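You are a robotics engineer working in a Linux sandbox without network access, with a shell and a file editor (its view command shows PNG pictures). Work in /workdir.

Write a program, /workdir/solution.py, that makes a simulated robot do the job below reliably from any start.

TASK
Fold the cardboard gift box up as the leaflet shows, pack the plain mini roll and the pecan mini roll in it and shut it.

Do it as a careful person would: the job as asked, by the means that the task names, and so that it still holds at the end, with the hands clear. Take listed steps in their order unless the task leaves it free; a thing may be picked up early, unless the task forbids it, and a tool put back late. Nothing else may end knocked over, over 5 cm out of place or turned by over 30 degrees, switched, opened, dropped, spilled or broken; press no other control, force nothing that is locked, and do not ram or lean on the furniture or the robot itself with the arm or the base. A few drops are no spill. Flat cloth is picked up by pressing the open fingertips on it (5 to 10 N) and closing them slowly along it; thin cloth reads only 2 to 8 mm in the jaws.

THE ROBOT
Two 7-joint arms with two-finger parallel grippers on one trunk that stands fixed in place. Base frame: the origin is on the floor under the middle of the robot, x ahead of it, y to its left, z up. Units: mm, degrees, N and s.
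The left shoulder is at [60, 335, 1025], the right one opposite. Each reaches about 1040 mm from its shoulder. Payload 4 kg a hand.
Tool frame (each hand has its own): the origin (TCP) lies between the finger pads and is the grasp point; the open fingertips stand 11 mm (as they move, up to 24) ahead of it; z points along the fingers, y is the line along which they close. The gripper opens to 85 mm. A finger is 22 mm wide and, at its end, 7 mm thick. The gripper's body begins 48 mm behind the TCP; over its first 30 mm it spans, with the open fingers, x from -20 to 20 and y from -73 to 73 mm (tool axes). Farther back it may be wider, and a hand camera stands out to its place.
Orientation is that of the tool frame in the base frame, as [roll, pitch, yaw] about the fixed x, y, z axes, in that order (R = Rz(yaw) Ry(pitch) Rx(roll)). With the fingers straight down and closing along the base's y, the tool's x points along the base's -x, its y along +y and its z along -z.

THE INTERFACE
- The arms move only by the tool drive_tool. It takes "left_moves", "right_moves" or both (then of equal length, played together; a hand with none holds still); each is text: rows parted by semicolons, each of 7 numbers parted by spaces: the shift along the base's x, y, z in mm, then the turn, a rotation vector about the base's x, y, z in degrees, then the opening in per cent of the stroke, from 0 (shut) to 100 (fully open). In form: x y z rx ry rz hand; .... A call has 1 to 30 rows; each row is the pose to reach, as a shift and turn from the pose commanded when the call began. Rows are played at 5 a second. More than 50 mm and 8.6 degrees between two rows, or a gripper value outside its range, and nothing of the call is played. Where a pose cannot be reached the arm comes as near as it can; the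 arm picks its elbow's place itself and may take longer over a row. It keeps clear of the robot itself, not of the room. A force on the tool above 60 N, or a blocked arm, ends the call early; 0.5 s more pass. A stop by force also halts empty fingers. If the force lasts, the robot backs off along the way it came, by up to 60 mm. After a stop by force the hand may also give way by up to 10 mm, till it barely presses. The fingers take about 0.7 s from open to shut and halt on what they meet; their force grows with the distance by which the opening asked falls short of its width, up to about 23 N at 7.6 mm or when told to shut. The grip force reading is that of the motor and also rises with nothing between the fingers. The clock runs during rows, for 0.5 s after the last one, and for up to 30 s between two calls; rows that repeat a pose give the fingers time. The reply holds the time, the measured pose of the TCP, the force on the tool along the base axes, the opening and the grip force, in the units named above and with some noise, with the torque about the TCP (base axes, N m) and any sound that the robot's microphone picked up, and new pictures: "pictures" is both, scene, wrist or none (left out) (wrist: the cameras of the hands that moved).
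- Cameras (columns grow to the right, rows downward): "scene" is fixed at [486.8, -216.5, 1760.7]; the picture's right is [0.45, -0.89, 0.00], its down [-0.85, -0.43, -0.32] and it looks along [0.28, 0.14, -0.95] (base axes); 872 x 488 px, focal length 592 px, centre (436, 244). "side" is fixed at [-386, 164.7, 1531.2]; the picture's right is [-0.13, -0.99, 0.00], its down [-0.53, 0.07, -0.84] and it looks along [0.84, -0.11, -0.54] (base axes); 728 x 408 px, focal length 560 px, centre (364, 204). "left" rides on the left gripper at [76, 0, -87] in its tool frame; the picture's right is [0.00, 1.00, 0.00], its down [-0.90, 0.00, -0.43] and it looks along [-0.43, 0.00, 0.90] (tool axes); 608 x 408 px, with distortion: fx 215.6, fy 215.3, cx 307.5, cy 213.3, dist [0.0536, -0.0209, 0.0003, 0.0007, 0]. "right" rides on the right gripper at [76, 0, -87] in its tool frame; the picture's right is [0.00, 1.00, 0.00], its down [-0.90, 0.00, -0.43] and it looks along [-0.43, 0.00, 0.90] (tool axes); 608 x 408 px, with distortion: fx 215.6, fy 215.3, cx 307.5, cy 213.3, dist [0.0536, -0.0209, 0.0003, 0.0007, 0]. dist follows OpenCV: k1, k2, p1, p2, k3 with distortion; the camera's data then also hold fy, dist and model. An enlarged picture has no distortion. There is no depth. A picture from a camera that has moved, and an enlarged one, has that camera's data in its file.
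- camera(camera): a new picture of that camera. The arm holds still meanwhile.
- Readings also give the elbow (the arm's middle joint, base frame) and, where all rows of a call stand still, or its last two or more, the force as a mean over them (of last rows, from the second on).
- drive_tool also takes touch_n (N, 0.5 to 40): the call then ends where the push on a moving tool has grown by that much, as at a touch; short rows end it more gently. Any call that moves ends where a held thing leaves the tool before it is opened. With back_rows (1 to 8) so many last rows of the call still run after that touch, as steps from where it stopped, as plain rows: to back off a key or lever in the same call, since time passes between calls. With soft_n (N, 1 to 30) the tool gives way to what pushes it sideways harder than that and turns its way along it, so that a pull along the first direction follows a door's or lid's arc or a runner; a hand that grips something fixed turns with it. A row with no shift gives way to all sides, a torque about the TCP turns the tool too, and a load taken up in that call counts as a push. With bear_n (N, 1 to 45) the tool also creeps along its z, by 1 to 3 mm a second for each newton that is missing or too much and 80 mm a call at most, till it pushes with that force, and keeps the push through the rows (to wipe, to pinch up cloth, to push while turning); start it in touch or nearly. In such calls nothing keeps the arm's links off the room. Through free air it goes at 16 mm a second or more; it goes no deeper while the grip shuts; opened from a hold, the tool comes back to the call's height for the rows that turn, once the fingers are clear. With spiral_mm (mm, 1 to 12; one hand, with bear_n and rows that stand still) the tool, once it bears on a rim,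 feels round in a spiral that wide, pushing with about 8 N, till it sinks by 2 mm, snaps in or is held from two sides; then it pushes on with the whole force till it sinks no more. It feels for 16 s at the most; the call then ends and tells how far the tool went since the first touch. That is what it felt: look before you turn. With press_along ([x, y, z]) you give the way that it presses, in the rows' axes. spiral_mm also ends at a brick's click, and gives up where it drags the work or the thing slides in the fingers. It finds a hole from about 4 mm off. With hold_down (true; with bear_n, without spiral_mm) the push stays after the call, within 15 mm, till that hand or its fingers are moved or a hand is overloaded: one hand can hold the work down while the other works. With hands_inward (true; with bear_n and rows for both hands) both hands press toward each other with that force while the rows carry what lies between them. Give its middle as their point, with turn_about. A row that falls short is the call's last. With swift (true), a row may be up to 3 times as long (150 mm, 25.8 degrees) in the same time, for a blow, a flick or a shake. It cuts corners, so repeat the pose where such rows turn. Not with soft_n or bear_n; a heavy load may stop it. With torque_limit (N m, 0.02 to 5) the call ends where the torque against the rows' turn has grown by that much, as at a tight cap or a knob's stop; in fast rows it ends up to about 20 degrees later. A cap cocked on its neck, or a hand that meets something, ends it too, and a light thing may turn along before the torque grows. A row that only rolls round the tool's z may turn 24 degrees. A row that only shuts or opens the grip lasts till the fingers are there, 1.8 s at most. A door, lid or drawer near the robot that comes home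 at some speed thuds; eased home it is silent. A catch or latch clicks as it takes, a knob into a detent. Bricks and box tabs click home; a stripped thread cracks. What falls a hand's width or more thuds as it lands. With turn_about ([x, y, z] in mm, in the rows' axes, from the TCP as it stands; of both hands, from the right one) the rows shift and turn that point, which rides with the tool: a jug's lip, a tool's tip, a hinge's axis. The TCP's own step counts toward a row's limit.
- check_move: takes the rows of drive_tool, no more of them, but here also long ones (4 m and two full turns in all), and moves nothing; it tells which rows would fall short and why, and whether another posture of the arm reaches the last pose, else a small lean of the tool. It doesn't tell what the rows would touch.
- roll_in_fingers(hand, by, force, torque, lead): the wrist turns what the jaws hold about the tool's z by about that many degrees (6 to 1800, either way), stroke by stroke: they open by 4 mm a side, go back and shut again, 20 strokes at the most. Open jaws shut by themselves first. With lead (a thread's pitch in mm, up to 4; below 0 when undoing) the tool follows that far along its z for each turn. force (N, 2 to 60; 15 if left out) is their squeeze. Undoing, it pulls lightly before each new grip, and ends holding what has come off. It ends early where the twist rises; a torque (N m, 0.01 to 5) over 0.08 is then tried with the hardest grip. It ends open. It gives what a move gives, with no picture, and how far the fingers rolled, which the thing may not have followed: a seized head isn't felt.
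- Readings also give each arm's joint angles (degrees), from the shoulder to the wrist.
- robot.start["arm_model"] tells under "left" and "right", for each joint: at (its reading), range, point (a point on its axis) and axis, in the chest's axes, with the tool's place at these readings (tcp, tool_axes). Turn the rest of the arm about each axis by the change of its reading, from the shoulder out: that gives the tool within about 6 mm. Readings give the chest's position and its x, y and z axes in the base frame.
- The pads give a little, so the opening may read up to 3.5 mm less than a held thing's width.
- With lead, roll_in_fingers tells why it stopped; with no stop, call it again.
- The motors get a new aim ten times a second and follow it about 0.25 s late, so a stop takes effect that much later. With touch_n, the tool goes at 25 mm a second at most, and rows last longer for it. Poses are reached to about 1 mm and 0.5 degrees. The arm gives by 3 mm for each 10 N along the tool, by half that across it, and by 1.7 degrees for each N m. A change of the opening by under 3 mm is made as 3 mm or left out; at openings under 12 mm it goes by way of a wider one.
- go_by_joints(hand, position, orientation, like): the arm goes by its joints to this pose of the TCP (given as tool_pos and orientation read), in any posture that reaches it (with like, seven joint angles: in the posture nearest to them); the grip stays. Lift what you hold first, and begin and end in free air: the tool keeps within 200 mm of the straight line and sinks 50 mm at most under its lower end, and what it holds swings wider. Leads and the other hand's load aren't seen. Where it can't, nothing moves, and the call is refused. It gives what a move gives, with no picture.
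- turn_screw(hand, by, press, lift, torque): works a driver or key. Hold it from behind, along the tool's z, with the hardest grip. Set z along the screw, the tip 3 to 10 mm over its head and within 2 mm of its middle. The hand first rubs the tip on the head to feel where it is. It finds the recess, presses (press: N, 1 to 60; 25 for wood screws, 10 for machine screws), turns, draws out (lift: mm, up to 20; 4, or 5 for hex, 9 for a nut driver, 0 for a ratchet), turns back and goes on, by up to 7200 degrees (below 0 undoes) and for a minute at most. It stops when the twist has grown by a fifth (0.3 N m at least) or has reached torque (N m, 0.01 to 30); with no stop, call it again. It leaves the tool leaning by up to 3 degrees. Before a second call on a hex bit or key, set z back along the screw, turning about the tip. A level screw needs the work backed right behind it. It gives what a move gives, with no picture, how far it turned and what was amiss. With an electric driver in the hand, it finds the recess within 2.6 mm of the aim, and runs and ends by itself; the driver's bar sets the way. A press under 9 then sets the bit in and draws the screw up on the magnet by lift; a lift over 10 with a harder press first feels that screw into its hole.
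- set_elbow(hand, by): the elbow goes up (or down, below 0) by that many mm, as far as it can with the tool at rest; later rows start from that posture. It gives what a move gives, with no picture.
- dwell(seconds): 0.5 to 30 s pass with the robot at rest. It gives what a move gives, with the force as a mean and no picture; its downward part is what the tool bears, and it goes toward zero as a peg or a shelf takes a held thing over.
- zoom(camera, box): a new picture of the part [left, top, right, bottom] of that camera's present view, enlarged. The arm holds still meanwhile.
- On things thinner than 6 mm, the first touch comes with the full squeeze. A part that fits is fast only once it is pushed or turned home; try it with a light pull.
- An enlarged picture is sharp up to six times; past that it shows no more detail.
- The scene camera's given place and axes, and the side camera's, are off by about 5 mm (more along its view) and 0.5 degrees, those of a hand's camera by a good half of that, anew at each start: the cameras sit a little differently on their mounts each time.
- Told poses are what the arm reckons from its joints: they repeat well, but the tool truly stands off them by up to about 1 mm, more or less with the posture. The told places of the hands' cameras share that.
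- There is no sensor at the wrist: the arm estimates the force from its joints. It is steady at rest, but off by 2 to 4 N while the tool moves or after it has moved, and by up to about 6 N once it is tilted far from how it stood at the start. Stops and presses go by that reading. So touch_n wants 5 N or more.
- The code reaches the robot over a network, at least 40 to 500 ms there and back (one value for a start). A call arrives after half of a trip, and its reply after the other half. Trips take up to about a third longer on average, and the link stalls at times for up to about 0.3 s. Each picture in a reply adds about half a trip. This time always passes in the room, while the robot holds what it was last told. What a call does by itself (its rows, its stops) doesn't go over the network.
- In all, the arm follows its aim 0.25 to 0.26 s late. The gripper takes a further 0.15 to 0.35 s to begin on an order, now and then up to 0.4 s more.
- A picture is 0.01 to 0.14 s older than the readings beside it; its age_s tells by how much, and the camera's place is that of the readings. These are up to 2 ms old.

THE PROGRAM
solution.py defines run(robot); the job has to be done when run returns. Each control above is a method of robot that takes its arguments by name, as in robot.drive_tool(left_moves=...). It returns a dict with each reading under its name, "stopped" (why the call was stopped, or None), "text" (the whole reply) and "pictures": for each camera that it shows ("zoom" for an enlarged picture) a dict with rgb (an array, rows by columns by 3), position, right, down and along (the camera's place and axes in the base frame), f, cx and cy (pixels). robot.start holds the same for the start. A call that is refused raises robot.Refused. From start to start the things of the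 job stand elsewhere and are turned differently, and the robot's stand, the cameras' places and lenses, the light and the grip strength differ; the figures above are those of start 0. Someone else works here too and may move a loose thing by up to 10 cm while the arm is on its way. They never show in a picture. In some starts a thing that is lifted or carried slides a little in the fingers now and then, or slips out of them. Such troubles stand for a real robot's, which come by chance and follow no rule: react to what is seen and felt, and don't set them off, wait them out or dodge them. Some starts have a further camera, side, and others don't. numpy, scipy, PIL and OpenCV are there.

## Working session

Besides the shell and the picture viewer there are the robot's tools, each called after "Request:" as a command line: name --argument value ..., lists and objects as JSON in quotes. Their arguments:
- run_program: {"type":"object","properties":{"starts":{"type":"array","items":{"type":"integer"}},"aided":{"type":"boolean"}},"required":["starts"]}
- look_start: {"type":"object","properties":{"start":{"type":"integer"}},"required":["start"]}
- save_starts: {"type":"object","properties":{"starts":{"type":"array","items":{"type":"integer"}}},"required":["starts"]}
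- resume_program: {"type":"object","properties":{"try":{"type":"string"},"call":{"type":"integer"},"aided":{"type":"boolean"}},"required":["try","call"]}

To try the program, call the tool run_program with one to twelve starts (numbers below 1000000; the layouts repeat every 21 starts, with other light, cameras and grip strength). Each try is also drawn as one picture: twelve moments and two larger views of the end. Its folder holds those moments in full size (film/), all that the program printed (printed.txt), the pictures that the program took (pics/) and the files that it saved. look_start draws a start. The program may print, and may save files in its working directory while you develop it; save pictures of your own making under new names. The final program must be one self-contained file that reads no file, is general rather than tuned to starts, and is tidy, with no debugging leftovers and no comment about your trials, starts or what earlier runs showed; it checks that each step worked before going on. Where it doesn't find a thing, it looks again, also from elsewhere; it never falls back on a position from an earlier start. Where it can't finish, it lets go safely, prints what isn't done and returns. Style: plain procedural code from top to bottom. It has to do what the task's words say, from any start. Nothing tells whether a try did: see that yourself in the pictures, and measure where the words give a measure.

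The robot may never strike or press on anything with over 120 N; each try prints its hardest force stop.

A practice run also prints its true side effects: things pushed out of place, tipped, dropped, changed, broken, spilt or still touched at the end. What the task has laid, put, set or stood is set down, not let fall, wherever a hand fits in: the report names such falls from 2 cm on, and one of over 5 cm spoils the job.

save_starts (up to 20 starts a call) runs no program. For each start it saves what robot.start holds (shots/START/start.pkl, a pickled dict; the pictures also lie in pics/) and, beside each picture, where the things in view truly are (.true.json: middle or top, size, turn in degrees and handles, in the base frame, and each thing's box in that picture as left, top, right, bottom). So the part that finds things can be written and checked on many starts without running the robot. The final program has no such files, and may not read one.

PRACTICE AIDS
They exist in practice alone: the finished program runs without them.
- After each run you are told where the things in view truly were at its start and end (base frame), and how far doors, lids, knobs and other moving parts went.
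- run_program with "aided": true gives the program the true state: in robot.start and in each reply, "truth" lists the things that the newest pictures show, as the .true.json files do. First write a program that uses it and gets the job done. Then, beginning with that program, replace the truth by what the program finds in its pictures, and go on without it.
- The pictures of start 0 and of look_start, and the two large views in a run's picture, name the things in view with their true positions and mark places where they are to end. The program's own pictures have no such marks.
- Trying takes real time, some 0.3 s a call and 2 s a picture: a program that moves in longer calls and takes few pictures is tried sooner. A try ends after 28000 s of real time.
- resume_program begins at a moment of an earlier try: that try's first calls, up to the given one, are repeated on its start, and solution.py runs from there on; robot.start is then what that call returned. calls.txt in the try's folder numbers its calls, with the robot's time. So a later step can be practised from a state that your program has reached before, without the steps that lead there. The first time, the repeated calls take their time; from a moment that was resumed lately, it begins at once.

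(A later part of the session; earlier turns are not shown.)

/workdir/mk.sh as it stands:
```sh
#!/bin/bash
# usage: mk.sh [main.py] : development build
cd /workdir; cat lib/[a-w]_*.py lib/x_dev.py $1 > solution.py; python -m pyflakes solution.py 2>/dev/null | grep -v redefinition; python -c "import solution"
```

```bash
cd /workdir && cat lib/f_ops.py
```

```text
# ---------------------------------------------------------------- folding
# Folded card springs back by about two fifths, so each panel is bent past its place and kept there a while.

def jaws(outer, inner, z):
    """Fingers down, with the faces of their pads at two places along the box and their tips at a height."""
    return aim((0, (outer + inner) / 2, z + tip(inner - outer)), -Z, Y), inner - outer


def placed(pose, strokes):
    return [[(pose @ part, opening) for part, opening in stroke] for stroke in strokes]


def raise_side(side):
    """Lift a side off the table by its edge with one pad, and bend it over."""
    name, s, length, peak = side + " side", SIDES[side], 49.3, 156

    def pad_at(reach, height, opening=70):
        pose = shift(s * (84 + reach), 0, height) @ turn(Y, 3.5 * s) @ aim((0, 0, 0), -Z, s * X)
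        return pose @ shift(0, -opening / 2, -tip(opening)), opening

    def pad_on(angle, opening=70, back=0):
        cos, sin = np.cos(np.radians(angle)), np.sin(np.radians(angle))
        radius = length if angle < 90 else length - 11
        below = np.interp(angle, [30, 60, 80], [4, 8, 11]) if angle < 90 else 0
        return pad_at(radius * cos + 1.5 * sin - 1 + back, 1.5 + radius * sin - 1.5 * cos - below, opening)

    start = fold(name)
    hand, (down, up, upright, over, away) = prepare([[
        [pad_at(length + 7, 6), pad_at(length + 7, -1.5), pad_at(length, -1.5)] if start < 25
        else [pad_at(length + 7, 8), pad_at(length * np.cos(np.radians(start)), length * np.sin(np.radians(start)) - 10)],
        [pad_on(angle) for angle in np.linspace(np.clip(start, 50, 75), 75, 4)],
        [pad_on(angle) for angle in (87, 95, 102)],
        [pad_on(104, opening) for opening in np.linspace(65, 15, 11)]
        + [pad_on(angle, 15) for angle in np.linspace(110, peak, 6)],
        [pad_on(angle, 15) for angle in np.linspace(peak, 100, 4)] + [pad_at(1, length + 8, 15)]]],
        holds([(-45 * s, 0, CARD), (-25 * s, 45, CARD), (-25 * s, -45, CARD)]), 28, [(145 * s, 15), (145 * s, -15)])
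    box, anchor = state["box"], measured(OTHER[hand])[:2, 3]
    inward = -s * box[:3, 0]
    for rise in (32, 24) if start < 8 else (24,) if start < 25 else ():
        play(hand, down[:1])
        work(hand, *[pose for pose, _ in down[1:]], step=4)
        move(hand, *[shift(z=z) @ state["aim"][hand] for z in [0, 0, 0, 0, 0, 2, *range(4, rise, 3)]],
             bear_n=15, press_along=inward.tolist())
        say('bear', hand)
        state["aim"][hand] = shift(*(4 * inward)) @ state["aim"][hand]
    if start >= 25:
        play(hand, down)
    for stroke in (up, upright, over):
        state["box"] = shift(*(measured(OTHER[hand])[:2, 3] - anchor)) @ box
        play(hand, stroke)
        if stroke is not over:
            state["aim"][hand] = measured(hand)
    call("dwell", seconds=5)
    play(hand, away)
    state["folds"].update({name: 87, name.replace("side", "front ear"): -12, name.replace("side", "back ear"): -12})


def fold_ear(side, end):
    """Pinch an ear and turn it in."""
    s, e = SIDES[side], 1 if end == "back" else -1
    crease = np.array([84 * s, 58.2 * e, 0])

    def on_ear(angle, opening=0, outward=0):
        return turn(Z * s * e, angle, crease) @ pinch_at(crease + (outward * s, 36 * e, 33), X), opening

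    hand, (close, over, back) = prepare([[
        [on_ear(0, *step) for step in np.linspace((56, 14), (12, 1), 7)] + [on_ear(0, 12)],
        [on_ear(angle) for angle in np.linspace(0, 150, 20)],
        [on_ear(angle) for angle in np.linspace(150, 88, 9)] + [on_ear(88, 24)] * 3]],
        holds([(0, -130 * e, CARD), (-30 * s, -20 * e, CARD)]), 20, [(0, -130 * e)])
    play(hand, close)
    pinch(hand, "the ear")
    play(hand, over)
    call("dwell", seconds=4)
    play(hand, back)
    state["folds"]["%s %s ear" % (side, end)] = 88


# The two long strips: the way they lie, and how far their last crease and their edge are from the base.
STRIPS = {"front wall": (np.eye(4), 55.6, 101.9), "back wall": (HALF_TURN, 162.1, 204.3)}
STRIP_FOOT = np.array([0, -61.6, CARD / 2])


def start_strip(wall):
    """Take the tray by its other end and tip it, so that the table bends a strip up far enough to get under it."""
    side, _, length = STRIPS[wall]
    places = (-48, 48) if wall == "front wall" else (0, -35, 35)
    ways = [placed(side, [[(pinch_at((x, 58, 22), Y), 34)],
                          [(turn(X, angle, STRIP_FOOT * [1, 1, 0]) @ pinch_at((x, 58, 22), Y), 0)
                           for angle in np.linspace(0, 50, 10)]]) for x in places]
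    ground = [tuple(carry(side, (x, -55 - length, 0))[:2]) for x in (-40, 40)]
    hand, (down, tipping) = prepare(ways, ground=ground)
    play(hand, down)
    pinch(hand, "the tray")
    play(hand, tipping)
    call("dwell", seconds=4)
    play(hand, tipping[::-1] + down * 3)
    state["folds"][wall] = 20


def stand_up(wall, depth):
    """Strokes that push a strip upright with one pad and pinch it, so far below its edge."""
    side, _, length = STRIPS[wall]

    def behind_edge(angle, back=0, opening=42):
        y, z = -60.6 - back - length * np.cos(np.radians(angle)), length * np.sin(np.radians(angle))
        pose, opening = jaws(y, y + opening, z - np.interp(angle, (20, 40, 70, 89), (15, 22, 22, 15)))
        return turn(X, np.interp(angle, (20, 70), (30, 0)), np.array([0, y, z])) @ pose, opening

    start = fold(wall)
    return placed(side, [
        [behind_edge(start, 28, 64)] + [behind_edge(angle, 0, opening) for angle, opening in np.linspace((start, 60), (89, 42), 12)],
        [jaws(-63.1, -63.1 + gap, length - below) for gap, below in np.linspace((38, 16), (15, 24), 4)]
        + [jaws(-63.1, -48.1, length - below) for below in np.linspace(24, depth, 4)]
        + [(jaws(-61.6, -61.6, length - depth)[0], 15)]])


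def crease_end(wall, low, tilt):
    """Stand a strip up, pinch its last panel and bend that in by swinging the strip out under it."""
    side, radius, length = STRIPS[wall]
    hinge = STRIP_FOOT + radius * Z

    def pinched(angle, lean, opening=0):
        way = carry(turn(X, 90 - angle, STRIP_FOOT), hinge) - hinge
        return shift(*way) @ turn(X, -lean, hinge) @ jaws(-61.6, -61.6, length - 28)[0], opening

    way = stand_up(wall, 28) + placed(side, [
        [pinched(*step) for step in np.linspace((90, 0), (low, tilt), 14)],
        [pinched(*step) for step in np.linspace((low, tilt), (44, tilt - 20), 5)] + [pinched(44, tilt - 20, 48)] * 3
        + [(pinched(44, tilt - 20)[0] @ shift(z=-34), 48)]])
    points = [(0, 48, CARD), (0, 55, CARD)] if wall == "front wall" else [(x, -22, CARD) for x in (0, -40, 40)]
    presses = holds(points, {}, {wall: 95}) if wall == "back wall" else holds(points)
    hand, (up, close, over, back) = prepare([placed(shift(x), way) for x in (-25, 25)], presses, 28)
    play(hand, up, close)
    pinch(hand, "the " + wall)
    play(hand, over)
    call("dwell", seconds=4)
    play(hand, back)
    state["folds"].update({wall: 44, "inner wall" if wall == "front wall" else "flap": tilt + 24})


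def seat_tabs(hand, top):
    """With one hand's jaws on the rolled-over wall and the other pressing on its top, push till both tabs click."""
    clamp, clicks = state["aim"][hand], state["clicks"]
    withdraw(OTHER[hand])
    for _ in range(5):
        move(hand, *[measured(hand)] * 3, shift(z=6) @ clamp, opening=13)
        if press_on(OTHER[hand], top, 28):
            say('press', OTHER[hand], hand)
            pinch(hand, "the front wall")
            move(hand, shift(z=-20) @ clamp, step=1.3, may_stop=True)
            call("dwell", seconds=2)
            say('shut', OTHER[hand], hand)
            move(hand, measured(hand))
        if state["clicks"] >= clicks + 2:
            return grip(hand, 30)
        say('again', OTHER[hand], hand)
        state["holder"] = None
        work(OTHER[hand], hover(top))
        pinch(hand, "the front wall")
    raise Trouble("the tabs do not click home")


def lock_front():
    """Roll the inner wall over the ears between the jaws, and seat its tabs in the base."""
    def on_face(front, top, inner, radius, outer=None):
        folds = {"front wall": front, "wall top": top, "inner wall": inner}
        point = carry(panel_pose("inner wall", folds), (0, -117.2 - radius, 0))
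        face = point[1] + 1 - 3.5 * (1 + np.clip((180 - front - top - inner) / 20, -1, 1))
        return jaws(face - 48 if outer is None else outer, face, point[2])

    def from_outside(front, lean, back=0):
        _, y, z = carry(panel_pose("front wall", {"front wall": front}), (0, -98, 0)) - back * Y
        return turn(X, lean, np.array([0, y, z])) @ jaws(y, y + 42, z)[0], 42

    start = fold("front wall")
    if fold("wall top") + fold("inner wall") < 75:
        way = [[on_face(start - 14, 0, 44, 33)] + [on_face(front, 3, 50, 33) for front in np.linspace(start, 90, 6)],
               [on_face(90, *step) for step in np.linspace((5, 60, 33), (11, 95, 36), 5)]]
    else:
        way = [[from_outside(start, 40, 26)] + [from_outside(front, 40) for front in np.linspace(start, 90, 6)],
               [from_outside(90, lean) for lean in np.linspace(40, 0, 6)]]
    way += [[on_face(90, *step) for step in np.linspace((12, 103, 37, -72), (13, 135, 42, -63), 7)],
            [jaws(-63, -63 + gap, z) for gap, z in np.linspace((24, 17), (14, 15), 4)] + [(jaws(-57, -57, 15)[0], 0)] * 4]
    rolled = {"front wall": 90, "wall top": 86, "inner wall": 94}
    tops = [run for run in holds([(x, -59, 55) for x in (-55, 55)], rolled) if abs(run[0][1, 1]) > 0.8]
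    hand, way, (top,) = prepare([placed(shift(x), way) for x in (40, -40)], holds([(0, 48, CARD), (0, 55, CARD)]), 30,
                                then=[(tops, -1)])
    play(hand, *way)
    state["folds"].update(rolled)
    try:
        seat_tabs(hand, top)
    except Trouble:
        state["folds"].update({"front wall": 50, "wall top": 36, "inner wall": 68})
        raise


def fold_wing(side):
    """One hand stands the lid up and clamps it while the other pushes a wing in."""
    s = SIDES[side]

    def pushing(angle, lean, clear=0):
        cos, sin = np.cos(np.radians(angle)), np.sin(np.radians(angle))
        normal, pose = np.array([s * sin, cos, 0]), turn(X, lean[1]) @ turn(Y, s * lean[0]) @ aim((0, 0, 0), -Z, Y)
        clear += CARD / 2 + abs(normal @ pose[:3, :2]) @ (PAD / 2, 7)
        radius = np.interp(angle, (0, 90, 170), (38, 31, 28))
        point = np.array([79.5 * s, 61.7, 120]) + radius * np.array([s * cos, -sin, 0]) + clear * normal
        return shift(*point) @ pose @ shift(z=-tip(0))

    pushes = [[pose @ roll for pose in [pushing(0, lean, 14 + lean[1] / 2)] + [pushing(angle, lean) for angle in np.linspace(0, 175, 14)]]
              for lean in ((30, 0), (45, 0), (25, 25), (40, 25), (15, 10)) for roll in (np.eye(4), HALF_TURN)]
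    ways = [leaning(stand_up("back wall", 59), lean) for lean in (0, -15 * s)]
    for way in ways:
        easing = [turn(X, -angle, STRIP_FOOT * [1, -1, 1]) @ way[-1][-1][0] for angle in np.linspace(0, 34, 6)]
        way.append([(pose, 0) for pose in easing] + [(easing[-1], 44)] * 3 + [(easing[-1] @ shift(z=-74), 44)])
    presses = holds([(x, -22, CARD) for x in (0, 40 * s)], {}, {"back wall": 95})
    hand, (up, close, back), push = prepare(ways, presses, 24, then=[(pushes, 1)])
    play(hand, up, close)
    pinch(hand, "the lid")
    nudge(hand, -2 * Z)
    state["folds"]["back wall"] = 90
    withdraw(OTHER[hand])
    travel(OTHER[hand], state["box"] @ hover(push[0]), 0)
    state["busy"].add(OTHER[hand])
    work(OTHER[hand], *push[:7]); say('mid', OTHER[hand], hand)
    work(OTHER[hand], *push[7:]); say('first', OTHER[hand], hand)
    nudge(OTHER[hand], np.clip(given(hand) - given(OTHER[hand]), -8, 8) * (1, 1, 0), step=4)
    call("dwell", seconds=5); say('peak', OTHER[hand], hand)
    work(OTHER[hand], *push[:6:-1])
    state["folds"][side + " wing"] = 96
    withdraw(OTHER[hand])
    play(hand, back)
    state["folds"]["back wall"] = 44


def shut_lid():
    """With the jaws astride the lid's edge, push the lid over, tuck its flap in and press it home."""
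    def on_card(panel, radius, back, slope, flap=0):
        pose = panel_pose(panel, {"back wall": back, "lid": 180 - back - slope, "flap": flap})
        return carry(pose, (0, PANELS[panel][1][1] + radius, 0))

    def behind(back, slope, lean, opening, off=0):
        angle = np.radians(min(slope, 90 + lean))
        point = on_card("lid", 113, back, slope) + (0, off + 15 * np.cos(angle), -15 * np.sin(angle))
        return turn(X, -lean, point) @ jaws(point[1] - opening, point[1], point[2])[0], opening

    def on_flap(back, slope, flap, opening):
        _, y, z = on_card("flap", 26, back, slope, flap)
        return jaws(y, y + opening, z)

    def on_lid(back, slope, front, lean=0):
        hinge = on_card("lid", 0, back, slope)
        point = np.array([0, front + 64, hinge[2] + (hinge[1] - front - 64) * np.tan(np.radians(slope))])
        return turn(X, -lean, point) @ jaws(front, *point[1:])[0], 64

    start, bent = fold("back wall"), fold("lid")
    way = [[behind(start, 180 - start - bent, 20, 66, 24)]
           + [behind(*step, 20, 62) for step in np.linspace((start, 180 - start - bent), (86, 84), 9)],
           [behind(*step, 62) for step in np.linspace((88, 78, 20), (90, 48, 24), 6)] + [behind(90, 48, 24, 38)] * 3,
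           [behind(90, *step, 38) for step in np.linspace((47, 18), (42, 0), 4)],
           [on_flap(*step) for step in np.linspace((88, 39, 62, 42), (85, 34, 72, 64), 6)],
           [on_flap(*step, 64) for step in np.linspace((83, 32, 76), (83, 23, 109), 9)],
           [on_lid(*step) for step in np.linspace((83, 21, -41.5), (85, 15, -45), 3)],
           [on_lid(*step) for step in np.linspace((85, 12, -50, 0), (90, -2.3, -60, 7), 6)]]
    corners = [[shift(x * s, -63, 52) @ turn(X, 22) @ turn(Y, s * aside) @ aim((-7 * s, -3, tip(0)), -Z, X) @ roll]
               for s in (-1, 1) for x in (40, 50) for aside in (30, 42) for roll in (np.eye(4), HALF_TURN)]
    hand, way = prepare([placed(shift(x), way) for x in (30, -30)], corners, 24)
    unloaded = force(hand)
    for stroke in way:
        for first in range(0, len(stroke), 3):
            play(hand, stroke[first:first + 3]); say('   holder', OTHER[hand])
            if np.linalg.norm(force(hand) - unloaded) > 26:
                raise Trouble("the lid sticks")
    state["folds"].update({"back wall": 90, "lid": 90, "flap": 90})
    call("dwell", seconds=4); say('held', hand)
    nudge(hand, 15 * Z); say('up', hand)
    call('dwell', seconds=5); say('later', hand)
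```

```bash
cd /workdir && cat lib/g_rolls.py lib/h_main.py lib/x_dev.py
```

```text
# ---------------------------------------------------------------- packing

def roll_grasp(grasp, opening=37.0, depth=9.0):
    """The hand's pose on a roll, leaning across it and along it, as deep as the lower finger allows at an opening."""
    cross, along, spin = grasp
    short = max(-depth, ((opening / 2 + 7) * abs(np.sin(np.radians(cross))) - 18.5) / np.cos(np.radians(cross)))
    return (turn(X, cross) @ shift(-along / 8, 0, short + PAD / 2 * abs(np.sin(np.radians(along))))
            @ turn(Y, along) @ aim((0, 0, tip(opening)), -Z, Y) @ turn(Z, spin))


def way_in(grasp):
    """The way (roll frame) from which the fingers come down on a roll."""
    return turn(X, grasp[0])[:3, 2]


ROCKING = np.array([turn(Y, degrees, 14 * Z) for degrees in (-4, 4)])


def best_grasp(name, roll, crosses, alongs):
    """The cost, the hand and the grasp with which a roll is best picked up."""
    blocks = [block for block in obstacles() if block is not state["blocks"].get(name)]
    grasps = list(itertools.product(crosses, alongs, (0, 180)))
    runs = np.array([[*roll_grasp(grasp, depth=12) @ ROCKING, shift(*(way_in(grasp) * 50)) @ roll_grasp(grasp)]
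                     for grasp in grasps])
    costs = np.array([strain(hand, roll @ runs, 50, blocks, reach=731) for hand in HANDS])
    side, k = np.unravel_index(np.argmin(costs + abs(np.array(grasps)) @ (1 / 8, 1 / 30, 0)), costs.shape)
    return costs[side, k], HANDS[side], grasps[k]


def squeeze(hand):
    """The grip force, as a mean of a few readings."""
    return np.mean([call("dwell", seconds=0.5)[hand + "_grip_force"] for _ in range(3)])


def set_jaws(hand, opening):
    """Bring empty jaws to an opening that they keep when something soft spreads them.

    They squeeze hard on whatever holds them wider than asked. So a little more is asked for once they are there,
    a change that is too small to be made.
    """
    grip(hand, opening)
    grip(hand, width(hand) + 1.1)


def pick_up(name, roll, hand, grasp, newtons):
    """Rock jaws that are slightly too narrow down over a roll, and raise it a little. Tells where the hand took it."""
    way, before = way_in(grasp), shift(*(way_in(grasp) * 50)) @ roll_grasp(grasp)
    opening = np.hypot(ROLL[1] * way[2], ROLL[2] * way[1]) - 5.7
    park(OTHER[hand])
    travel(hand, shift(z=25) @ roll @ before, 58)
    state["busy"].add(hand)
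    for _ in range(4):
        roll = check_roll(name, roll, hand)
        move(hand, roll @ before)
        set_jaws(hand, opening)
        w0=width(hand); f0=force(hand)
        deep = roll_grasp(grasp, opening, 12)
        move(hand, roll @ shift(*(26 * way)) @ deep)
        move(hand, *[roll @ shift(*(far * way)) @ deep @ ROCKING[far % 2] for far in range(25, 0, -1)], roll @ deep, swing=8.5)
        print('   wedge %.1f'%opening, w0, width(hand), state['reply'][hand+'_grip_force'], force(hand)-f0)
        nudge(hand, 10 * Z, step=4)
        held = squeeze(hand); print('   lifted %.1f'%held, width(hand))
        if held > newtons:
            del state["blocks"][name]
            state["loads"][hand] = np.linalg.inv(roll_grasp(grasp))
            return roll @ roll_grasp(grasp)
        nudge(hand, -7 * Z, step=4)
        grip(hand, 46)
        move(hand, roll @ before, shift(z=25) @ roll @ before, opening=[46, 58], step=20)
        opening -= min(2.4, (1.9 - held) / 0.55)
    raise Trouble("the fingers did not get the %s roll" % name)


def set_down(name, hand, pose, loose, opening, way):
    """Lower a roll to where the hand is to leave it, and draw the fingers off."""
    q = squeeze(hand); print('   carried %.1f'%q)
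    if q < 0.45:
        del state["loads"][hand]
        raise Trouble("the %s roll slipped out" % name)
    move(hand, shift(z=8) @ pose, step=20)
    move(hand, pose, step=4)
    print('   down', width(hand), force(hand))
    move(hand, *[loose] * 3, opening=opening)
    del state["loads"][hand]
    nudge(hand, 55 * way, step=15)


def bring_nearer(name, roll):
    """Move a roll that is too far off to be taken from above to a nearer place on the table."""
    cost, hand, grasp = best_grasp(name, roll, np.arange(-42.5, 43, 2.5), range(-50, 51, 5))
    held = roll_grasp(grasp)
    if cost >= IMPOSSIBLE:
        raise Trouble("the %s roll is out of reach" % name)
    places = np.mgrid[-300:301:30, -300:301:30, -40:41:20].reshape(3, -1).T
    goals = shift(z=19) @ flat_pose(*(places + (*roll[:2, 3], yaw_of(roll))).T)
    room = np.minimum(look_up("free", carry(goals, ROLL_CORE)), look_up("inside", carry(goals, ROLL_CORE))).min(-1)
    costs = np.linalg.norm(places / (200, 200, 60), axis=1) + shortfall((room - 30) / 40)
    blocks = [block for block in obstacles() if block is not state["blocks"].get(name)]
    best = (IMPOSSIBLE, None)
    for k in np.argsort(costs):
        if costs[k] > best[0] - 0.3:
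            break
        way = np.array(between(roll, goals[k], 25)) @ shift(z=10)
        cost = costs[k] + strain(hand, np.r_[way[len(way) // 2:], [goals[k]]] @ held, 50, blocks, reach=731)
        cost += shortfall((min(block_gap(carry(way, ROLL_CORE), block, 21) for block in blocks) - 10) / 20)
        if cost < best[0]:
            later, _, again = best_grasp(name, goals[k], [0], (-15, 0, 15))
            best = min(best, (cost + later + abs(again[1]) / 30, goals[k]), key=lambda entry: entry[0])
    if best[1] is None:
        raise Trouble("there is no nearer place for the %s roll" % name)
    print('NEARER', hand, roll[:2,3], yaw_of(roll), '->', best[0], best[1][:2,3], yaw_of(best[1]), grasp)
    pick_up(name, roll, hand, grasp, 0.8)
    pose = best[1] @ held
    move(hand, shift(z=max(10, (state["aim"][hand] - pose)[2, 3])) @ pose, step=14, swing=4)
    set_down(name, hand, pose, best[1] @ roll_grasp(grasp, 46), 46, best[1][:3, :3] @ way_in(grasp))
    note_roll(name, best[1])


def pack_roll(name):
    """Lay a roll in the carton: at the back or, if the other one lies there, at the front."""
    for _ in range(3):
        roll = find_roll(name)
        if name in state["packed"]:
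            return
        cost, hand, grasp = best_grasp(name, roll, (0, -10, 10), range(-30, 31, 15))
        if cost < 4:
            break
        bring_nearer(name, roll)
    else:
        raise Trouble("the %s roll does not come within reach" % name)
    print('DIRECT', hand, cost, grasp)
    place = -18 if any(other[1, 3] > 5 for other in state["packed"].values()) else 35
    ways = [[[(shift(0, y, z) @ turn(Z, spin) @ roll_grasp(grasp), 42)
              for y, z in ((-25, 95), (place, 95), (place, CARD + 20))]] for spin in (0, 180)]
    (before, over, down), = [[pose for pose, _ in stroke] for stroke in arrange(ways, hands=[hand])["way"]]
    origin = pick_up(name, roll, hand, grasp, 1.25)
    try:
        nudge(hand, 58 * Z, step=15)
        travel(hand, state["box"] @ before)
        glance(hand)
    except Trouble:
        travel(hand, shift(z=68) @ origin)
        set_down(name, hand, origin, origin, 50, Z)
        raise
    work(hand, over, step=20)
    set_down(name, hand, *[state["box"] @ down] * 2, 43, Z)


# ---------------------------------------------------------------- the job

def steps_left():
    """What the carton, as it was last seen, still needs, in the leaflet's order: words, a function, its arguments."""
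    steps = [(fold(side + " side") > 70, "raise the %s side" % side, raise_side, side) for side in SIDES]
    steps += [(fold("%s %s ear" % (side, end)) > 65, "turn in the %s %s ear" % (side, end), fold_ear, side, end)
              for end in ("front", "back") for side in SIDES]
    steps += [(fold("front wall") > 12, "raise the front wall", start_strip, "front wall"),
              (fold("wall top") + fold("inner wall") > 30, "bend the inner wall", crease_end, "front wall", 20, 20),
              (locked(state["folds"]), "lock the front wall", lock_front),
              (fold("back wall") > 12, "raise the back wall", start_strip, "back wall")]
    steps += [(fold(side + " wing") > (70 if fold("flap") > 40 else 90), "fold in the %s wing" % side, fold_wing, side) for side in SIDES]
    steps += [(fold("flap") > 40, "fold in the flap", crease_end, "back wall", 22, 35)]
    steps += [(name in state["packed"], "pack the %s roll" % name, pack_roll, name) for name in BANDS]
    steps += [(min(map(fold, LID)) > 72 and fold("back wall") + fold("lid") > 168, "shut the lid", shut_lid)]
    return [step for done, *step in steps if not done]


def back_off():
    """After a step has gone wrong, open the fingers where they stand and draw them back."""
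    for hand in sorted(state["busy"], key=lambda hand: hand == state["holder"]):
        state["aim"][hand] = measured(hand)
        with suppress(Trouble):
            if hand != state["holder"]:
                grip(hand, np.clip(width(hand) + 12, 0 if hand in state["loads"] else 60, STROKE))
            state["loads"].pop(hand, None)
            nudge(hand, -30 * state["aim"][hand][:3, 2], step=10)


def begin(robot):
    state.clear()
    state.update(robot=robot, reply=dict(robot.start), clicks=0, busy=set(), holder=None, loads={},
                 lenses={}, whites={}, blocks=dict(MAST), folds={}, packed={})
    state["aim"] = {hand: measured(hand) for hand in HANDS}
    state["opening"] = {hand: min(STROKE, width(hand)) for hand in HANDS}


def fold_and_pack():
    """Take the first step that is still needed and look at what came of it, until none is left."""
    attempts = Counter()
    while steps_left():
        words, step, *arguments = steps_left()[0]
        attempts[words] += 1
        if attempts[words] > 4:
            raise Trouble("the hands cannot " + words)
        try:
            step(*arguments)
        except Trouble as trouble:
            print("Could not %s: %s." % (words, trouble))
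            back_off()
        inspect()


def run(robot):
    begin(robot)
    try:
        survey()
        fold_and_pack()
    except (Trouble, robot.Refused) as trouble:
        print("Giving up: %s. Not done: %s." % (trouble, "; ".join(step[0] for step in steps_left())))
        with suppress(robot.Refused):
            back_off()
    with suppress(Trouble, robot.Refused):
        let_go()


# ---------------------------------------------------------------- development aids
import builtins
np.set_printoptions(precision=1, suppress=True, linewidth=200)
LOG = open('log.txt', 'w')
def print(*a): builtins.print(*a, file=LOG, flush=True)
SHORT = {'left side':'LS','right side':'RS','left front ear':'LFE','right front ear':'RFE','left back ear':'LBE','right back ear':'RBE','front wall':'FW','wall top':'WT','inner wall':'IW','back wall':'BW','lid':'LID','flap':'FL','left wing':'LW','right wing':'RW'}
def truth():
    return {t['name'].replace('cardboard gift box','').replace('lid ','').strip():t for t in state['reply'].get('truth') or []}
def tfolds():
    return {n:t['now'] for n,t in truth().items() if 'now' in t}
def tbox():
    T=truth(); M={'':(0,0),'back wall':(0,61.7),'front wall':(0,-61.6),'left side':(-84,0),'right side':(84,0)}
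    A=[m for n,m in M.items() if n in T]; B=[T[n]['pivot' if n else 'centre'][:2] for n in M if n in T]
    A=np.array(A,float);B=np.array(B,float);A0=A-A.mean(0);B0=B-B.mean(0)
    a=np.degrees(np.arctan2((A0[:,0]*B0[:,1]-A0[:,1]*B0[:,0]).sum(),(A0*B0).sum())) if len(A)>2 else T['']['yaw']
    c=B.mean(0)-turn(Z,a)[:2,:2]@A.mean(0)
    return flat_pose(c[0],c[1],a)
def cheat():
    state['box']=tbox(); state['folds'].update(tfolds())
def say(tag,*hands):
    r=state['reply']; B=state['box']; T=truth(); out=[tag,'#%d'%state['calls']]
    for h in hands:
        m=measured(h)
        out.append('| %s%s e%s F%s w%.1f'%(h[0],carry(np.linalg.inv(B),m[:3,3]).round(),B[:3,:3].T@(m-state['aim'][h])[:3,3],B[:3,:3].T@force(h),width(h)))
    if '' in T:
        t=T['']; out.append('| box%s y%d t%d'%(carry(np.linalg.inv(B),t['centre']).round(),(t['yaw']-yaw_of(B)+180)%360-180,t['tilt']))
    seen=state.setdefault('said',{})
    for n,a in tfolds().items():
        if abs(a-seen.get(n,0))>1.2: out.append('%s=%.0f'%(SHORT[n],a)); seen[n]=a
    print(*out)
_call=call
def call(control,**kw):
    r=_call(control,**kw); state['calls']+=1
    for l in r['text'].split('\n'):
        if l.startswith('heard') or 'out of reach' in l: print('   ',l[:200])
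    if 'would meet' in r['text']:
        A,B=[balls(h,measured(h),width(h)) for h in HANDS]; D=np.linalg.norm(A[:,None]-B,axis=2)-RADII[:,None]-RADII
        print('    MEET',[(int(D.flat[k]),*map(int,np.unravel_index(k,D.shape))) for k in np.argsort(D,axis=None)[:4]],[round(posture(h,measured(h))[1][2]-r[h+'_elbow'][2]) for h in HANDS])
    if r.get('stopped'): print('    STOP',r['stopped'][:100])
    return r
_begin=begin
def begin(robot,calls=0):
    _begin(robot); state['calls']=calls; state['record']=True; state['tag']='start'
    state['opening']={h:min(85,width(h)) if width(h)>3.5 else 0 for h in HANDS}
def shot(*cams):
    for c in cams: call('camera',camera=c)

import pickle
_as_view=as_view
def as_view(picture,camera):
    v=_as_view(picture,camera)
    if state.get('record'):
        r={k:x for k,x in state['reply'].items() if k not in('pictures','truth','text')}
        p={**picture,'rgb':cv2.imencode('.png',picture['rgb'])[1]}
        pickle.dump(dict(picture=p,camera=camera,reply=r,truth=truth(),box=state.get('box'),folds=dict(state['folds']),tag=state.get('tag'),lenses=dict(state['lenses']),loads=dict(state['loads'])),open('v%04d_%s.pkl'%(state['calls'],camera),'wb'))
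    return v

def off(box):
    if '' not in truth(): return None
    t=tbox(); return np.r_[carry(np.linalg.inv(t),box[:3,3])[:2],wrapped(yaw_of(box)-yaw_of(t))]
def rolloff(name,r):
    t=truth().get(name+' mini roll')
    if not t: return None
    T=shift(z=t['centre'][2]-740)@flat_pose(*t['centre'][:2],t['yaw']); return np.r_[carry(np.linalg.inv(T),r[:3,3]),(yaw_of(r)-t['yaw']+90)%180-90,t['tilt']]
def tagged(name,after):
    f=globals()[name]
    def g(*a):
        state['tag']=name; r=f(*a); after(r,*a); return r
    globals()[name]=g
def keep():
    pickle.dump({k:v for k,v in state.items() if k not in('robot','reply')},open('s%04d.pkl'%state['calls'],'wb'))
def seen(r):
    tf=tfolds()
    print('SEEN #%d'%state['calls'],place_of(state['box']).round(),off(state['box']),' '.join('%s %.0f/%.0f'%(SHORT[n],fold(n),tf.get(n,-99)) for n in SHORT if abs(fold(n)-tf.get(n,fold(n)))>4 or abs(fold(n)-state.setdefault('shown',{}).get(n,0))>6),
          *[(n,place_of(p).round()) for n,p in state['packed'].items()]); state['shown']=dict(state['folds']); keep()
    if steps_left(): print('==',steps_left()[0][0])
tagged('inspect',seen); tagged('survey',seen)
tagged('calibrate',lambda r:print('CAL',r,state['lenses']))
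tagged('glance',lambda r,h:print('  glance',h[0],off(state['box'])))
tagged('find_roll',lambda r,n:print('  find',n,place_of(r).round(),r[2,3],rolloff(n,r)))
tagged('check_roll',lambda r,n,*a:print('  check',n,rolloff(n,r)))
_agreement=agreement
def agreement(*a):
    r=_agreement(*a)
    if r<.88: print('  agreement %.2f'%r,a[0]['camera'])
    return r
def resume(robot,run,calls):
    """carry on from a saved state of an earlier try"""
    begin(robot,calls); aim_,op=state['aim'],state['opening']
    state.update(pickle.load(open('/workdir/runs/%s/s%04d.pkl'%(run,calls),'rb'))); state.update(aim=aim_,opening=op)
```

```bash
cd /workdir && ./mk.sh && cat fake.py
```

```text
import sys,pickle,runpy,time,numpy as np,os
from scipy.spatial.transform import Rotation as Rot
class Fake:
    class Refused(Exception): pass
    def __init__(s,n):
        s.start=pickle.load(open(f'/workdir/shots/{n}/start.pkl','rb')); s.r={k:v for k,v in s.start.items() if k!='pictures'}; s.n=0; s.t=0
        s.r['text']=''; s.r['stopped']=None
        import glob,json
        T={t['name']:t for f in glob.glob(f'/workdir/shots/{n}/pics/*.true.json') for t in (lambda d:d if isinstance(d,list) else d.get('things',d))(json.load(open(f)))}
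        s.rolls={k:T[k+' mini roll'] for k in('plain','pecan')}
        for h in ('left','right'): s.r[h+'_elbow']=[0,0,3000]
    def drive_tool(s,**kw):
        s.n+=1
        for h in ('left','right'):
            if h+'_moves' in kw:
                R=np.array([[float(x) for x in r.split()] for r in kw[h+'_moves'].split(';')]); assert len(R)<=30
                A=np.vstack([np.zeros(7),R]); assert np.linalg.norm(np.diff(A[:,:3],axis=0),axis=1).max()<50
                Q=Rot.from_rotvec(A[:,3:6],degrees=True); assert np.degrees((Q[1:]*Q[:-1].inv()).magnitude()).max()<8.6
                assert 0<=R[:,6].min() and R[:,6].max()<=100
                s.r[h+'_tool_pos']=list(s.r[h+'_tool_pos']+R[-1,:3]); s.r[h+'_orientation']=list((Q[-1]*Rot.from_euler('xyz',s.r[h+'_orientation'],degrees=True)).as_euler('xyz',degrees=True))
                s.r[h+'_grip_width']=max(3,R[-1,6]*.85); k=len(R); s.r[h+'_grip_force']=3
        follow(s)
        s.t+=k*.2+.8; s.r['time']=s.t
        return dict(s.r)
    def dwell(s,seconds): s.t+=seconds; return dict(s.r)
    def camera(s,camera): return {'text':'','stopped':None,'pictures':{camera:render(s,camera)}}
    def set_elbow(s,**kw): return dict(s.r)
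LAY={0:(560.8,26.2,11.6),1:(534,-49,59.2),2:(637,271,52.1),3:(614,179,-163.4),4:(583,-18,-170.3),5:(642,236,158.4),6:(546,-10,-107.1),7:(532,-80,37.2),8:(606,230,-175.5),9:(453,-201,-27.8),10:(529,321,42.2),11:(402,-216,151.4),12:(559,88,93),13:(612,59,28.8),14:(439,-251,37.6),15:(645,218,-157),16:(577.8,218.5,-132.1),17:(582,95,68.8),18:(488,153,57.6),19:(697,270,47.4),20:(571,162,12.1)}

import cv2
def follow(s):
    for h,p in G['state']['loads'].items():
        m=G['shift'](*s.r[h+'_tool_pos']); m[:3,:3]=Rot.from_euler('xyz',s.r[h+'_orientation'],degrees=True).as_matrix()
        s.R[s.held]=m@p
def render(s,c):
    S=G['state']; carry=G['carry']; p={k:v for k,v in s.start['pictures'][c].items() if k not in('dist','fy')}
    if c in('left','right'):
        m=G['measured'](c); p['position']=carry(m,(76,0,-87)); p['right'],p['down'],p['along']=np.array([[0,1,0],[-.902,0,-.431],[-.431,0,.902]])@m[:3,:3].T
    A=np.array([p['right'],p['down'],p['along']]); im=np.zeros_like(p['rgb']); im[:]=(90,60,40); T=np.array([72,90,104.])
    def col(a,b,l=1): return tuple(np.clip(T*l*np.exp([a,0,b]),0,255))
    def poly(P,colour):
        L=(P-p['position'])@A.T; out=[]
        for a,b in zip(L,np.roll(L,-1,0)):
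            if a[2]>20: out.append(a)
            if (a[2]>20)!=(b[2]>20): out.append(a+(b-a)*(20-a[2])/(b[2]-a[2]))
        if len(out)>2:
            L=np.array(out); cv2.fillConvexPoly(im,cv2.convexHull(np.rint((p['f']*L[:,:2]/L[:,2:]+(p['cx'],p['cy']))*16).astype(np.int32)),colour,8,4)
    poly(s.table,col(0,0)); Lf=carry(s.leaflet,G['LEAFLET']); poly(Lf[[0,1,4,3]],col(.22,-.25,1.6)); poly(Lf[[1,2,5,4]],col(.22,-.25,1.6))
    poly(carry(s.board,[(-160,-35,0),(160,-35,0),(160,35,0),(-160,35,0)]),col(.45,-.7,.9))
    for n in G['PANELS']:
        for z in(0,3): poly(carry(S['box'] if S['lenses'] else s.box,G['outline'](n,S['folds'],z)),col(.27,-.42,1.6))
    for n,p_ in S['packed'].items(): s.R[n]=S['box']@p_
    for n,R in s.R.items():
        for a in np.radians(np.arange(0,360,15)):
            if R[:3,:3]@(0,np.cos(a+.13),np.sin(a+.13))@(p['position']-R[:3,3])>0:
                for x0,x1,cc in((-62,62,col(.64,-1)),(-15,15,col(.25,-.29,1.8) if n=='plain' else col(0,-.62,.8))):
                    poly(carry(R,[(x,21*np.cos(b),19*np.sin(b)) for x,b in((x0,a),(x1,a),(x1,a+.27),(x0,a+.27))]),cc)
    return {**p,'rgb':im}
if __name__=='__main__':
    os.chdir('/tmp')
    for n in map(int,sys.argv[1:]):
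        G={}; exec(compile(open(os.environ.get('SOL','/workdir/solution.py')).read(),'solution.py','exec'),G)
        G['say']=G['keep']=lambda *a:None; G['print']=print; G['truth']=lambda:{}
        r=Fake(n); t=time.time(); G['as_view']=G.get('_as_view',G['as_view']); S=G['state']
        G['begin'](r); G['map_room']([G['as_view'](p,c) for c,p in r.start['pictures'].items()])
        r.box=G['flat_pose'](*LAY[n]); r.leaflet=G['flat_pose'](*S['leaflet']); r.table=np.c_[cv2.boxPoints(cv2.minAreaRect(G['MAP'][S['inside']>0][:,:2].astype(np.float32))),[740]*4]
        r.R={k:G['shift'](z=27)@G['flat_pose'](*q['centre'][:2],q['yaw']) for k,q in r.rolls.items()}
        r.board=r.R['plain']@G['shift'](z=-19); r.board[:2,3]=(r.R['plain']+r.R['pecan'])[:2,3]/2
        pu=G['pick_up']
        def pick_up(n,*a): r.held=n; return pu(n,*a)
        po=G['press_on']
        def press_on(*a): po(*a); S['clicks']+=2; return True
        G['press_on']=press_on
        G['pick_up']=pick_up; G['run'](r)
        S.pop('robot'); pickle.dump((S,r.__dict__),open('/tmp/end%d.pkl'%n,'wb'))
        print('start',n,'calls',r.n,'sim',round(r.t),'cpu %.1f'%(time.time()-t))
```

Request:
run_program --starts '[42,44,48,49,52,54,55,80,72,45,46,43]' --aided true

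```text
start 42: the program ran to its end; ended at 1336 s after 612 calls; force stops 0; side effects: gx board was pushed out of place; picture: runs/093_start42/film.png
truly, at the start (base frame, mm): cardboard gift box middle [561.0, 26.0, 741.0], turned 12.0 degrees; plain mini roll middle [990.0, -88.0, 767.0], turned -110.0 degrees; cardboard gift box inside top [560.0, 28.0, 743.0], turned 12.0 degrees; pecan mini roll middle [934.0, -237.0, 767.0], turned -110.0 degrees; cardboard gift box lid middle [527.0, 190.0, 741.0], turned to -0.0 degrees (shut 90.0, open 0.0); cardboard gift box lid flap middle [512.0, 265.0, 741.0], turned to 0.0 degrees (shut 90.0, open 0.0); cardboard gift box left lid wing middle [431.0, 173.0, 741.0], turned to 0.0 degrees (shut 90.0, open 0.0); cardboard gift box back wall middle [543.0, 111.0, 741.0], turned to -0.0 degrees (shut 90.0, open 0.0); cardboard gift box right lid wing middle [622.0, 213.0, 741.0], turned to 0.0 degrees (shut 90.0, open 0.0); cardboard gift box left back ear middle [437.0, 88.0, 741.0], turned to 0.0 degrees (shut 90.0, open 0.0); cardboard gift box left front ear middle [472.0, -81.0, 741.0], turned to -0.0 degrees (shut 90.0, open 0.0); cardboard gift box inner wall middle [589.0, -112.0, 741.0], turned to -0.0 degrees (shut 90.0, open 0.0); cardboard gift box right back ear middle [650.0, 132.0, 741.0], turned to 0.0 degrees (shut 90.0, open 0.0); cardboard gift box wall top middle [584.0, -85.0, 741.0], turned to -0.0 degrees (shut 90.0, open 0.0); cardboard gift box front wall middle [578.0, -58.0, 741.0], turned to -0.0 degrees (shut 90.0, open 0.0); cardboard gift box left side middle [454.0, 4.0, 741.0], turned to 0.0 degrees (shut 90.0, open 0.0)
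truly, at the end (base frame, mm): cardboard gift box middle [579.0, -30.0, 741.0], turned 136.0 degrees; plain mini roll middle [1023.0, -117.0, 767.0], turned -117.0 degrees; cardboard gift box inside top [578.0, -31.0, 743.0], turned 136.0 degrees; pecan mini roll middle [944.0, -281.0, 767.0], turned -118.0 degrees; cardboard gift box lid flap middle [452.0, -161.0, 865.0], turned to 58.4 degrees (shut 90.0, open 0.0); cardboard gift box left lid wing middle [541.0, -179.0, 824.0], turned to 101.7 degrees (shut 90.0, open 0.0); cardboard gift box lid middle [480.0, -132.0, 809.0], turned to 0.6 degrees (shut 90.0, open 0.0); cardboard gift box right lid wing middle [431.0, -73.0, 824.0], turned to 100.3 degrees (shut 90.0, open 0.0)
truly, parts that move: cardboard gift box lid turns from 90 (shut) to 0 (open) degrees: -0 at the start, -0.3 to 12.1 on the way, 0.6 at the end; cardboard gift box lid flap turns from 90 (shut) to 0 (open) degrees: 0 at the start, -1.7 to 102.4 on the way, 58.4 at the end; cardboard gift box left lid wing turns from 90 (shut) to 0 (open) degrees: 0 at the start, 0 to 172 on the way, 101.7 at the end; cardboard gift box back wall turns from 90 (shut) to 0 (open) degrees: -0 at the start, -1.5 to 87.5 on the way, 39.3 at the end; cardboard gift box right lid wing turns from 90 (shut) to 0 (open) degrees: 0 at the start, 0 to 169.7 on the way, 100.3 at the end; cardboard gift box left back ear turns from 90 (shut) to 0 (open) degrees: 0 at the start, -31.2 to 150 on the way, 87.5 at the end; cardboard gift box left front ear turns from 90 (shut) to 0 (open) degrees: -0 at the start, -31.3 to 149.9 on the way, 89.6 at the end; cardboard gift box inner wall turns from 90 (shut) to 0 (open) degrees: -0 at the start, -1 to 124.5 on the way, 88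 at the end

start 44: the program ran to its end; ended at 1439 s after 767 calls; force stops 0; side effects: none; picture: runs/093_start44/film.png
truly, at the start (base frame, mm): cardboard gift box middle [637.0, 271.0, 741.0], turned 52.0 degrees; plain mini roll middle [801.0, -49.0, 767.0], turned -21.0 degrees; cardboard gift box inside top [636.0, 272.0, 743.0], turned 52.0 degrees; pecan mini roll middle [950.0, -106.0, 767.0], turned -21.0 degrees; cardboard gift box lid middle [505.0, 373.0, 741.0], turned to -0.0 degrees (shut 90.0, open 0.0); cardboard gift box lid flap middle [445.0, 420.0, 741.0], turned to 0.0 degrees (shut 90.0, open 0.0); cardboard gift box right lid wing middle [562.0, 452.0, 741.0], turned to 0.0 degrees (shut 90.0, open 0.0); cardboard gift box back wall middle [569.0, 324.0, 741.0], turned to -0.0 degrees (shut 90.0, open 0.0); cardboard gift box left lid wing middle [443.0, 298.0, 741.0], turned to 0.0 degrees (shut 90.0, open 0.0); cardboard gift box right back ear middle [636.0, 409.0, 741.0], turned to 0.0 degrees (shut 90.0, open 0.0); cardboard gift box left back ear middle [503.0, 238.0, 741.0], turned to 0.0 degrees (shut 90.0, open 0.0); cardboard gift box right side middle [704.0, 356.0, 741.0], turned to 0.0 degrees (shut 90.0, open 0.0); cardboard gift box left side middle [570.0, 185.0, 741.0], turned to 0.0 degrees (shut 90.0, open 0.0); cardboard gift box front wall middle [705.0, 218.0, 741.0], turned to -0.0 degrees (shut 90.0, open 0.0); cardboard gift box right front ear middle [773.0, 303.0, 741.0], turned to -0.0 degrees (shut 90.0, open 0.0); cardboard gift box left front ear middle [639.0, 131.0, 741.0], turned to -0.0 degrees (shut 90.0, open 0.0)
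truly, at the end (base frame, mm): cardboard gift box middle [475.0, 252.0, 741.0], turned -59.0 degrees; plain mini roll middle [506.0, 270.0, 762.0], turned 121.0 degrees; cardboard gift box inside top [477.0, 253.0, 743.0], turned -59.0 degrees; pecan mini roll middle [462.0, 237.0, 762.0], turned 121.0 degrees; cardboard gift box left lid wing middle [440.0, 320.0, 771.0], turned to 99.6 degrees (shut 90.0, open 0.0); cardboard gift box left side middle [432.0, 324.0, 766.0], turned to 89.6 degrees (shut 90.0, open 0.0); cardboard gift box left front ear middle [397.0, 269.0, 766.0], turned to 89.6 degrees (shut 90.0, open 0.0); cardboard gift box wall top middle [425.0, 222.0, 790.0], turned to 92.8 degrees (shut 90.0, open 0.0); cardboard gift box lid middle [481.0, 256.0, 789.0], turned to 94.4 degrees (shut 90.0, open 0.0); cardboard gift box left back ear middle [496.0, 331.0, 766.0], turned to 89.4 degrees (shut 90.0, open 0.0); cardboard gift box lid flap middle [432.0, 226.0, 767.0], turned to 85.3 degrees (shut 90.0, open 0.0); cardboard gift box front wall middle [422.0, 220.0, 766.0], turned to 89.4 degrees (shut 90.0, open 0.0); cardboard gift box inner wall middle [428.0, 224.0, 766.0], turned to 86.4 degrees (shut 90.0, open 0.0); cardboard gift box back wall middle [529.0, 284.0, 766.0], turned to 87.6 degrees (shut 90.0, open 0.0); cardboard gift box right front ear middle [453.0, 175.0, 766.0], turned to 89.6 degrees (shut 90.0, open 0.0); cardboard gift box right lid wing middle [519.0, 189.0, 771.0], turned to 99.8 degrees (shut 90.0, open 0.0)
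truly, parts that move: cardboard gift box lid turns from 90 (shut) to 0 (open) degrees: -0 at the start, -0.7 to 94.5 on the way, 94.4 at the end; cardboard gift box lid flap turns from 90 (shut) to 0 (open) degrees: 0 at the start, -2.1 to 110.1 on the way, 85.3 at the end; cardboard gift box right lid wing turns from 90 (shut) to 0 (open) degrees: 0 at the start, 0 to 170.6 on the way, 99.8 at the end; cardboard gift box back wall turns from 90 (shut) to 0 (open) degrees: -0 at the start, -0.9 to 87.9 on the way, 87.6 at the end; cardboard gift box left lid wing turns from 90 (shut) to 0 (open) degrees: 0 at the start, 0 to 170.6 on the way, 99.6 at the end; cardboard gift box right back ear turns from 90 (shut) to 0 (open) degrees: 0 at the start, -26.4 to 150.4 on the way, 89.4 at the end; cardboard gift box left back ear turns from 90 (shut) to 0 (open) degrees: 0 at the start, -27.9 to 149.7 on the way, 89.4 at the end; cardboard gift box right side turns from 90 (shut) to 0 (open) degrees: 0 at the start, 0 to 145.7 on the way, 89.7 at the end

start 48: the program ran to its end; ended at 1351 s after 760 calls; force stops 0; side effects: none; picture: runs/093_start48/film.png
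truly, at the start (base frame, mm): cardboard gift box middle [546.0, -10.0, 741.0], turned -107.0 degrees; plain mini roll middle [893.0, -191.0, 767.0], turned 85.0 degrees; cardboard gift box inside top [547.0, -10.0, 743.0], turned -107.0 degrees; pecan mini roll middle [907.0, -32.0, 767.0], turned 85.0 degrees; cardboard gift box left front ear middle [494.0, 120.0, 741.0], turned to -0.0 degrees (shut 90.0, open 0.0); cardboard gift box inner wall middle [410.0, 32.0, 741.0], turned to -0.0 degrees (shut 90.0, open 0.0); cardboard gift box wall top middle [437.0, 24.0, 741.0], turned to -0.0 degrees (shut 90.0, open 0.0); cardboard gift box front wall middle [463.0, 16.0, 741.0], turned to -0.0 degrees (shut 90.0, open 0.0); cardboard gift box right side middle [514.0, -114.0, 741.0], turned to 0.0 degrees (shut 90.0, open 0.0); cardboard gift box left side middle [578.0, 94.0, 741.0], turned to 0.0 degrees (shut 90.0, open 0.0); cardboard gift box right back ear middle [596.0, -139.0, 741.0], turned to 0.0 degrees (shut 90.0, open 0.0); cardboard gift box right front ear middle [430.0, -88.0, 741.0], turned to -0.0 degrees (shut 90.0, open 0.0); cardboard gift box right lid wing middle [680.0, -153.0, 741.0], turned to 0.0 degrees (shut 90.0, open 0.0); cardboard gift box left back ear middle [660.0, 69.0, 741.0], turned to 0.0 degrees (shut 90.0, open 0.0); cardboard gift box back wall middle [628.0, -35.0, 741.0], turned to -0.0 degrees (shut 90.0, open 0.0); cardboard gift box lid middle [706.0, -59.0, 741.0], turned to -0.0 degrees (shut 90.0, open 0.0)
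truly, at the end (base frame, mm): cardboard gift box middle [468.0, 16.0, 741.0], turned -43.0 degrees; plain mini roll middle [497.0, 37.0, 762.0], turned -44.0 degrees; cardboard gift box inside top [469.0, 17.0, 743.0], turned -43.0 degrees; pecan mini roll middle [1045.0, -98.0, 759.0], turned 86.0 degrees; cardboard gift box left lid wing middle [506.0, 168.0, 820.0], turned to 96.5 degrees (shut 90.0, open 0.0); cardboard gift box lid flap middle [596.0, 151.0, 861.0], turned to 57.6 degrees (shut 90.0, open 0.0); cardboard gift box left back ear middle [468.0, 98.0, 766.0], turned to 86.6 degrees (shut 90.0, open 0.0); cardboard gift box left side middle [407.0, 74.0, 766.0], turned to 89.8 degrees (shut 90.0, open 0.0); cardboard gift box lid middle [568.0, 122.0, 805.0], turned to 7.8 degrees (shut 90.0, open 0.0)
truly, parts that move: cardboard gift box left front ear turns from 90 (shut) to 0 (open) degrees: -0 at the start, -32.9 to 150.2 on the way, 89.6 at the end; cardboard gift box inner wall turns from 90 (shut) to 0 (open) degrees: -0 at the start, -0.5 to 127.3 on the way, 85.7 at the end; cardboard gift box wall top turns from 90 (shut) to 0 (open) degrees: -0 at the start, -0.5 to 94.8 on the way, 93.4 at the end; cardboard gift box front wall turns from 90 (shut) to 0 (open) degrees: -0 at the start, -0.8 to 90.7 on the way, 89.4 at the end; cardboard gift box right side turns from 90 (shut) to 0 (open) degrees: 0 at the start, 0 to 146.7 on the way, 89.6 at the end; cardboard gift box left side turns from 90 (shut) to 0 (open) degrees: 0 at the start, 0 to 148 on the way, 89.8 at the end; cardboard gift box right back ear turns from 90 (shut) to 0 (open) degrees: 0 at the start, -27.9 to 149.6 on the way, 86.6 at the end; cardboard gift box right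 front ear turns from 90 (shut) to 0 (open) degrees: -0 at the start, -27.9 to 150.4 on the way, 89.6 at the end

start 49: the program ran to its end; ended at 1527 s after 885 calls; force stops 0; side effects: none; picture: runs/093_start49/film.png
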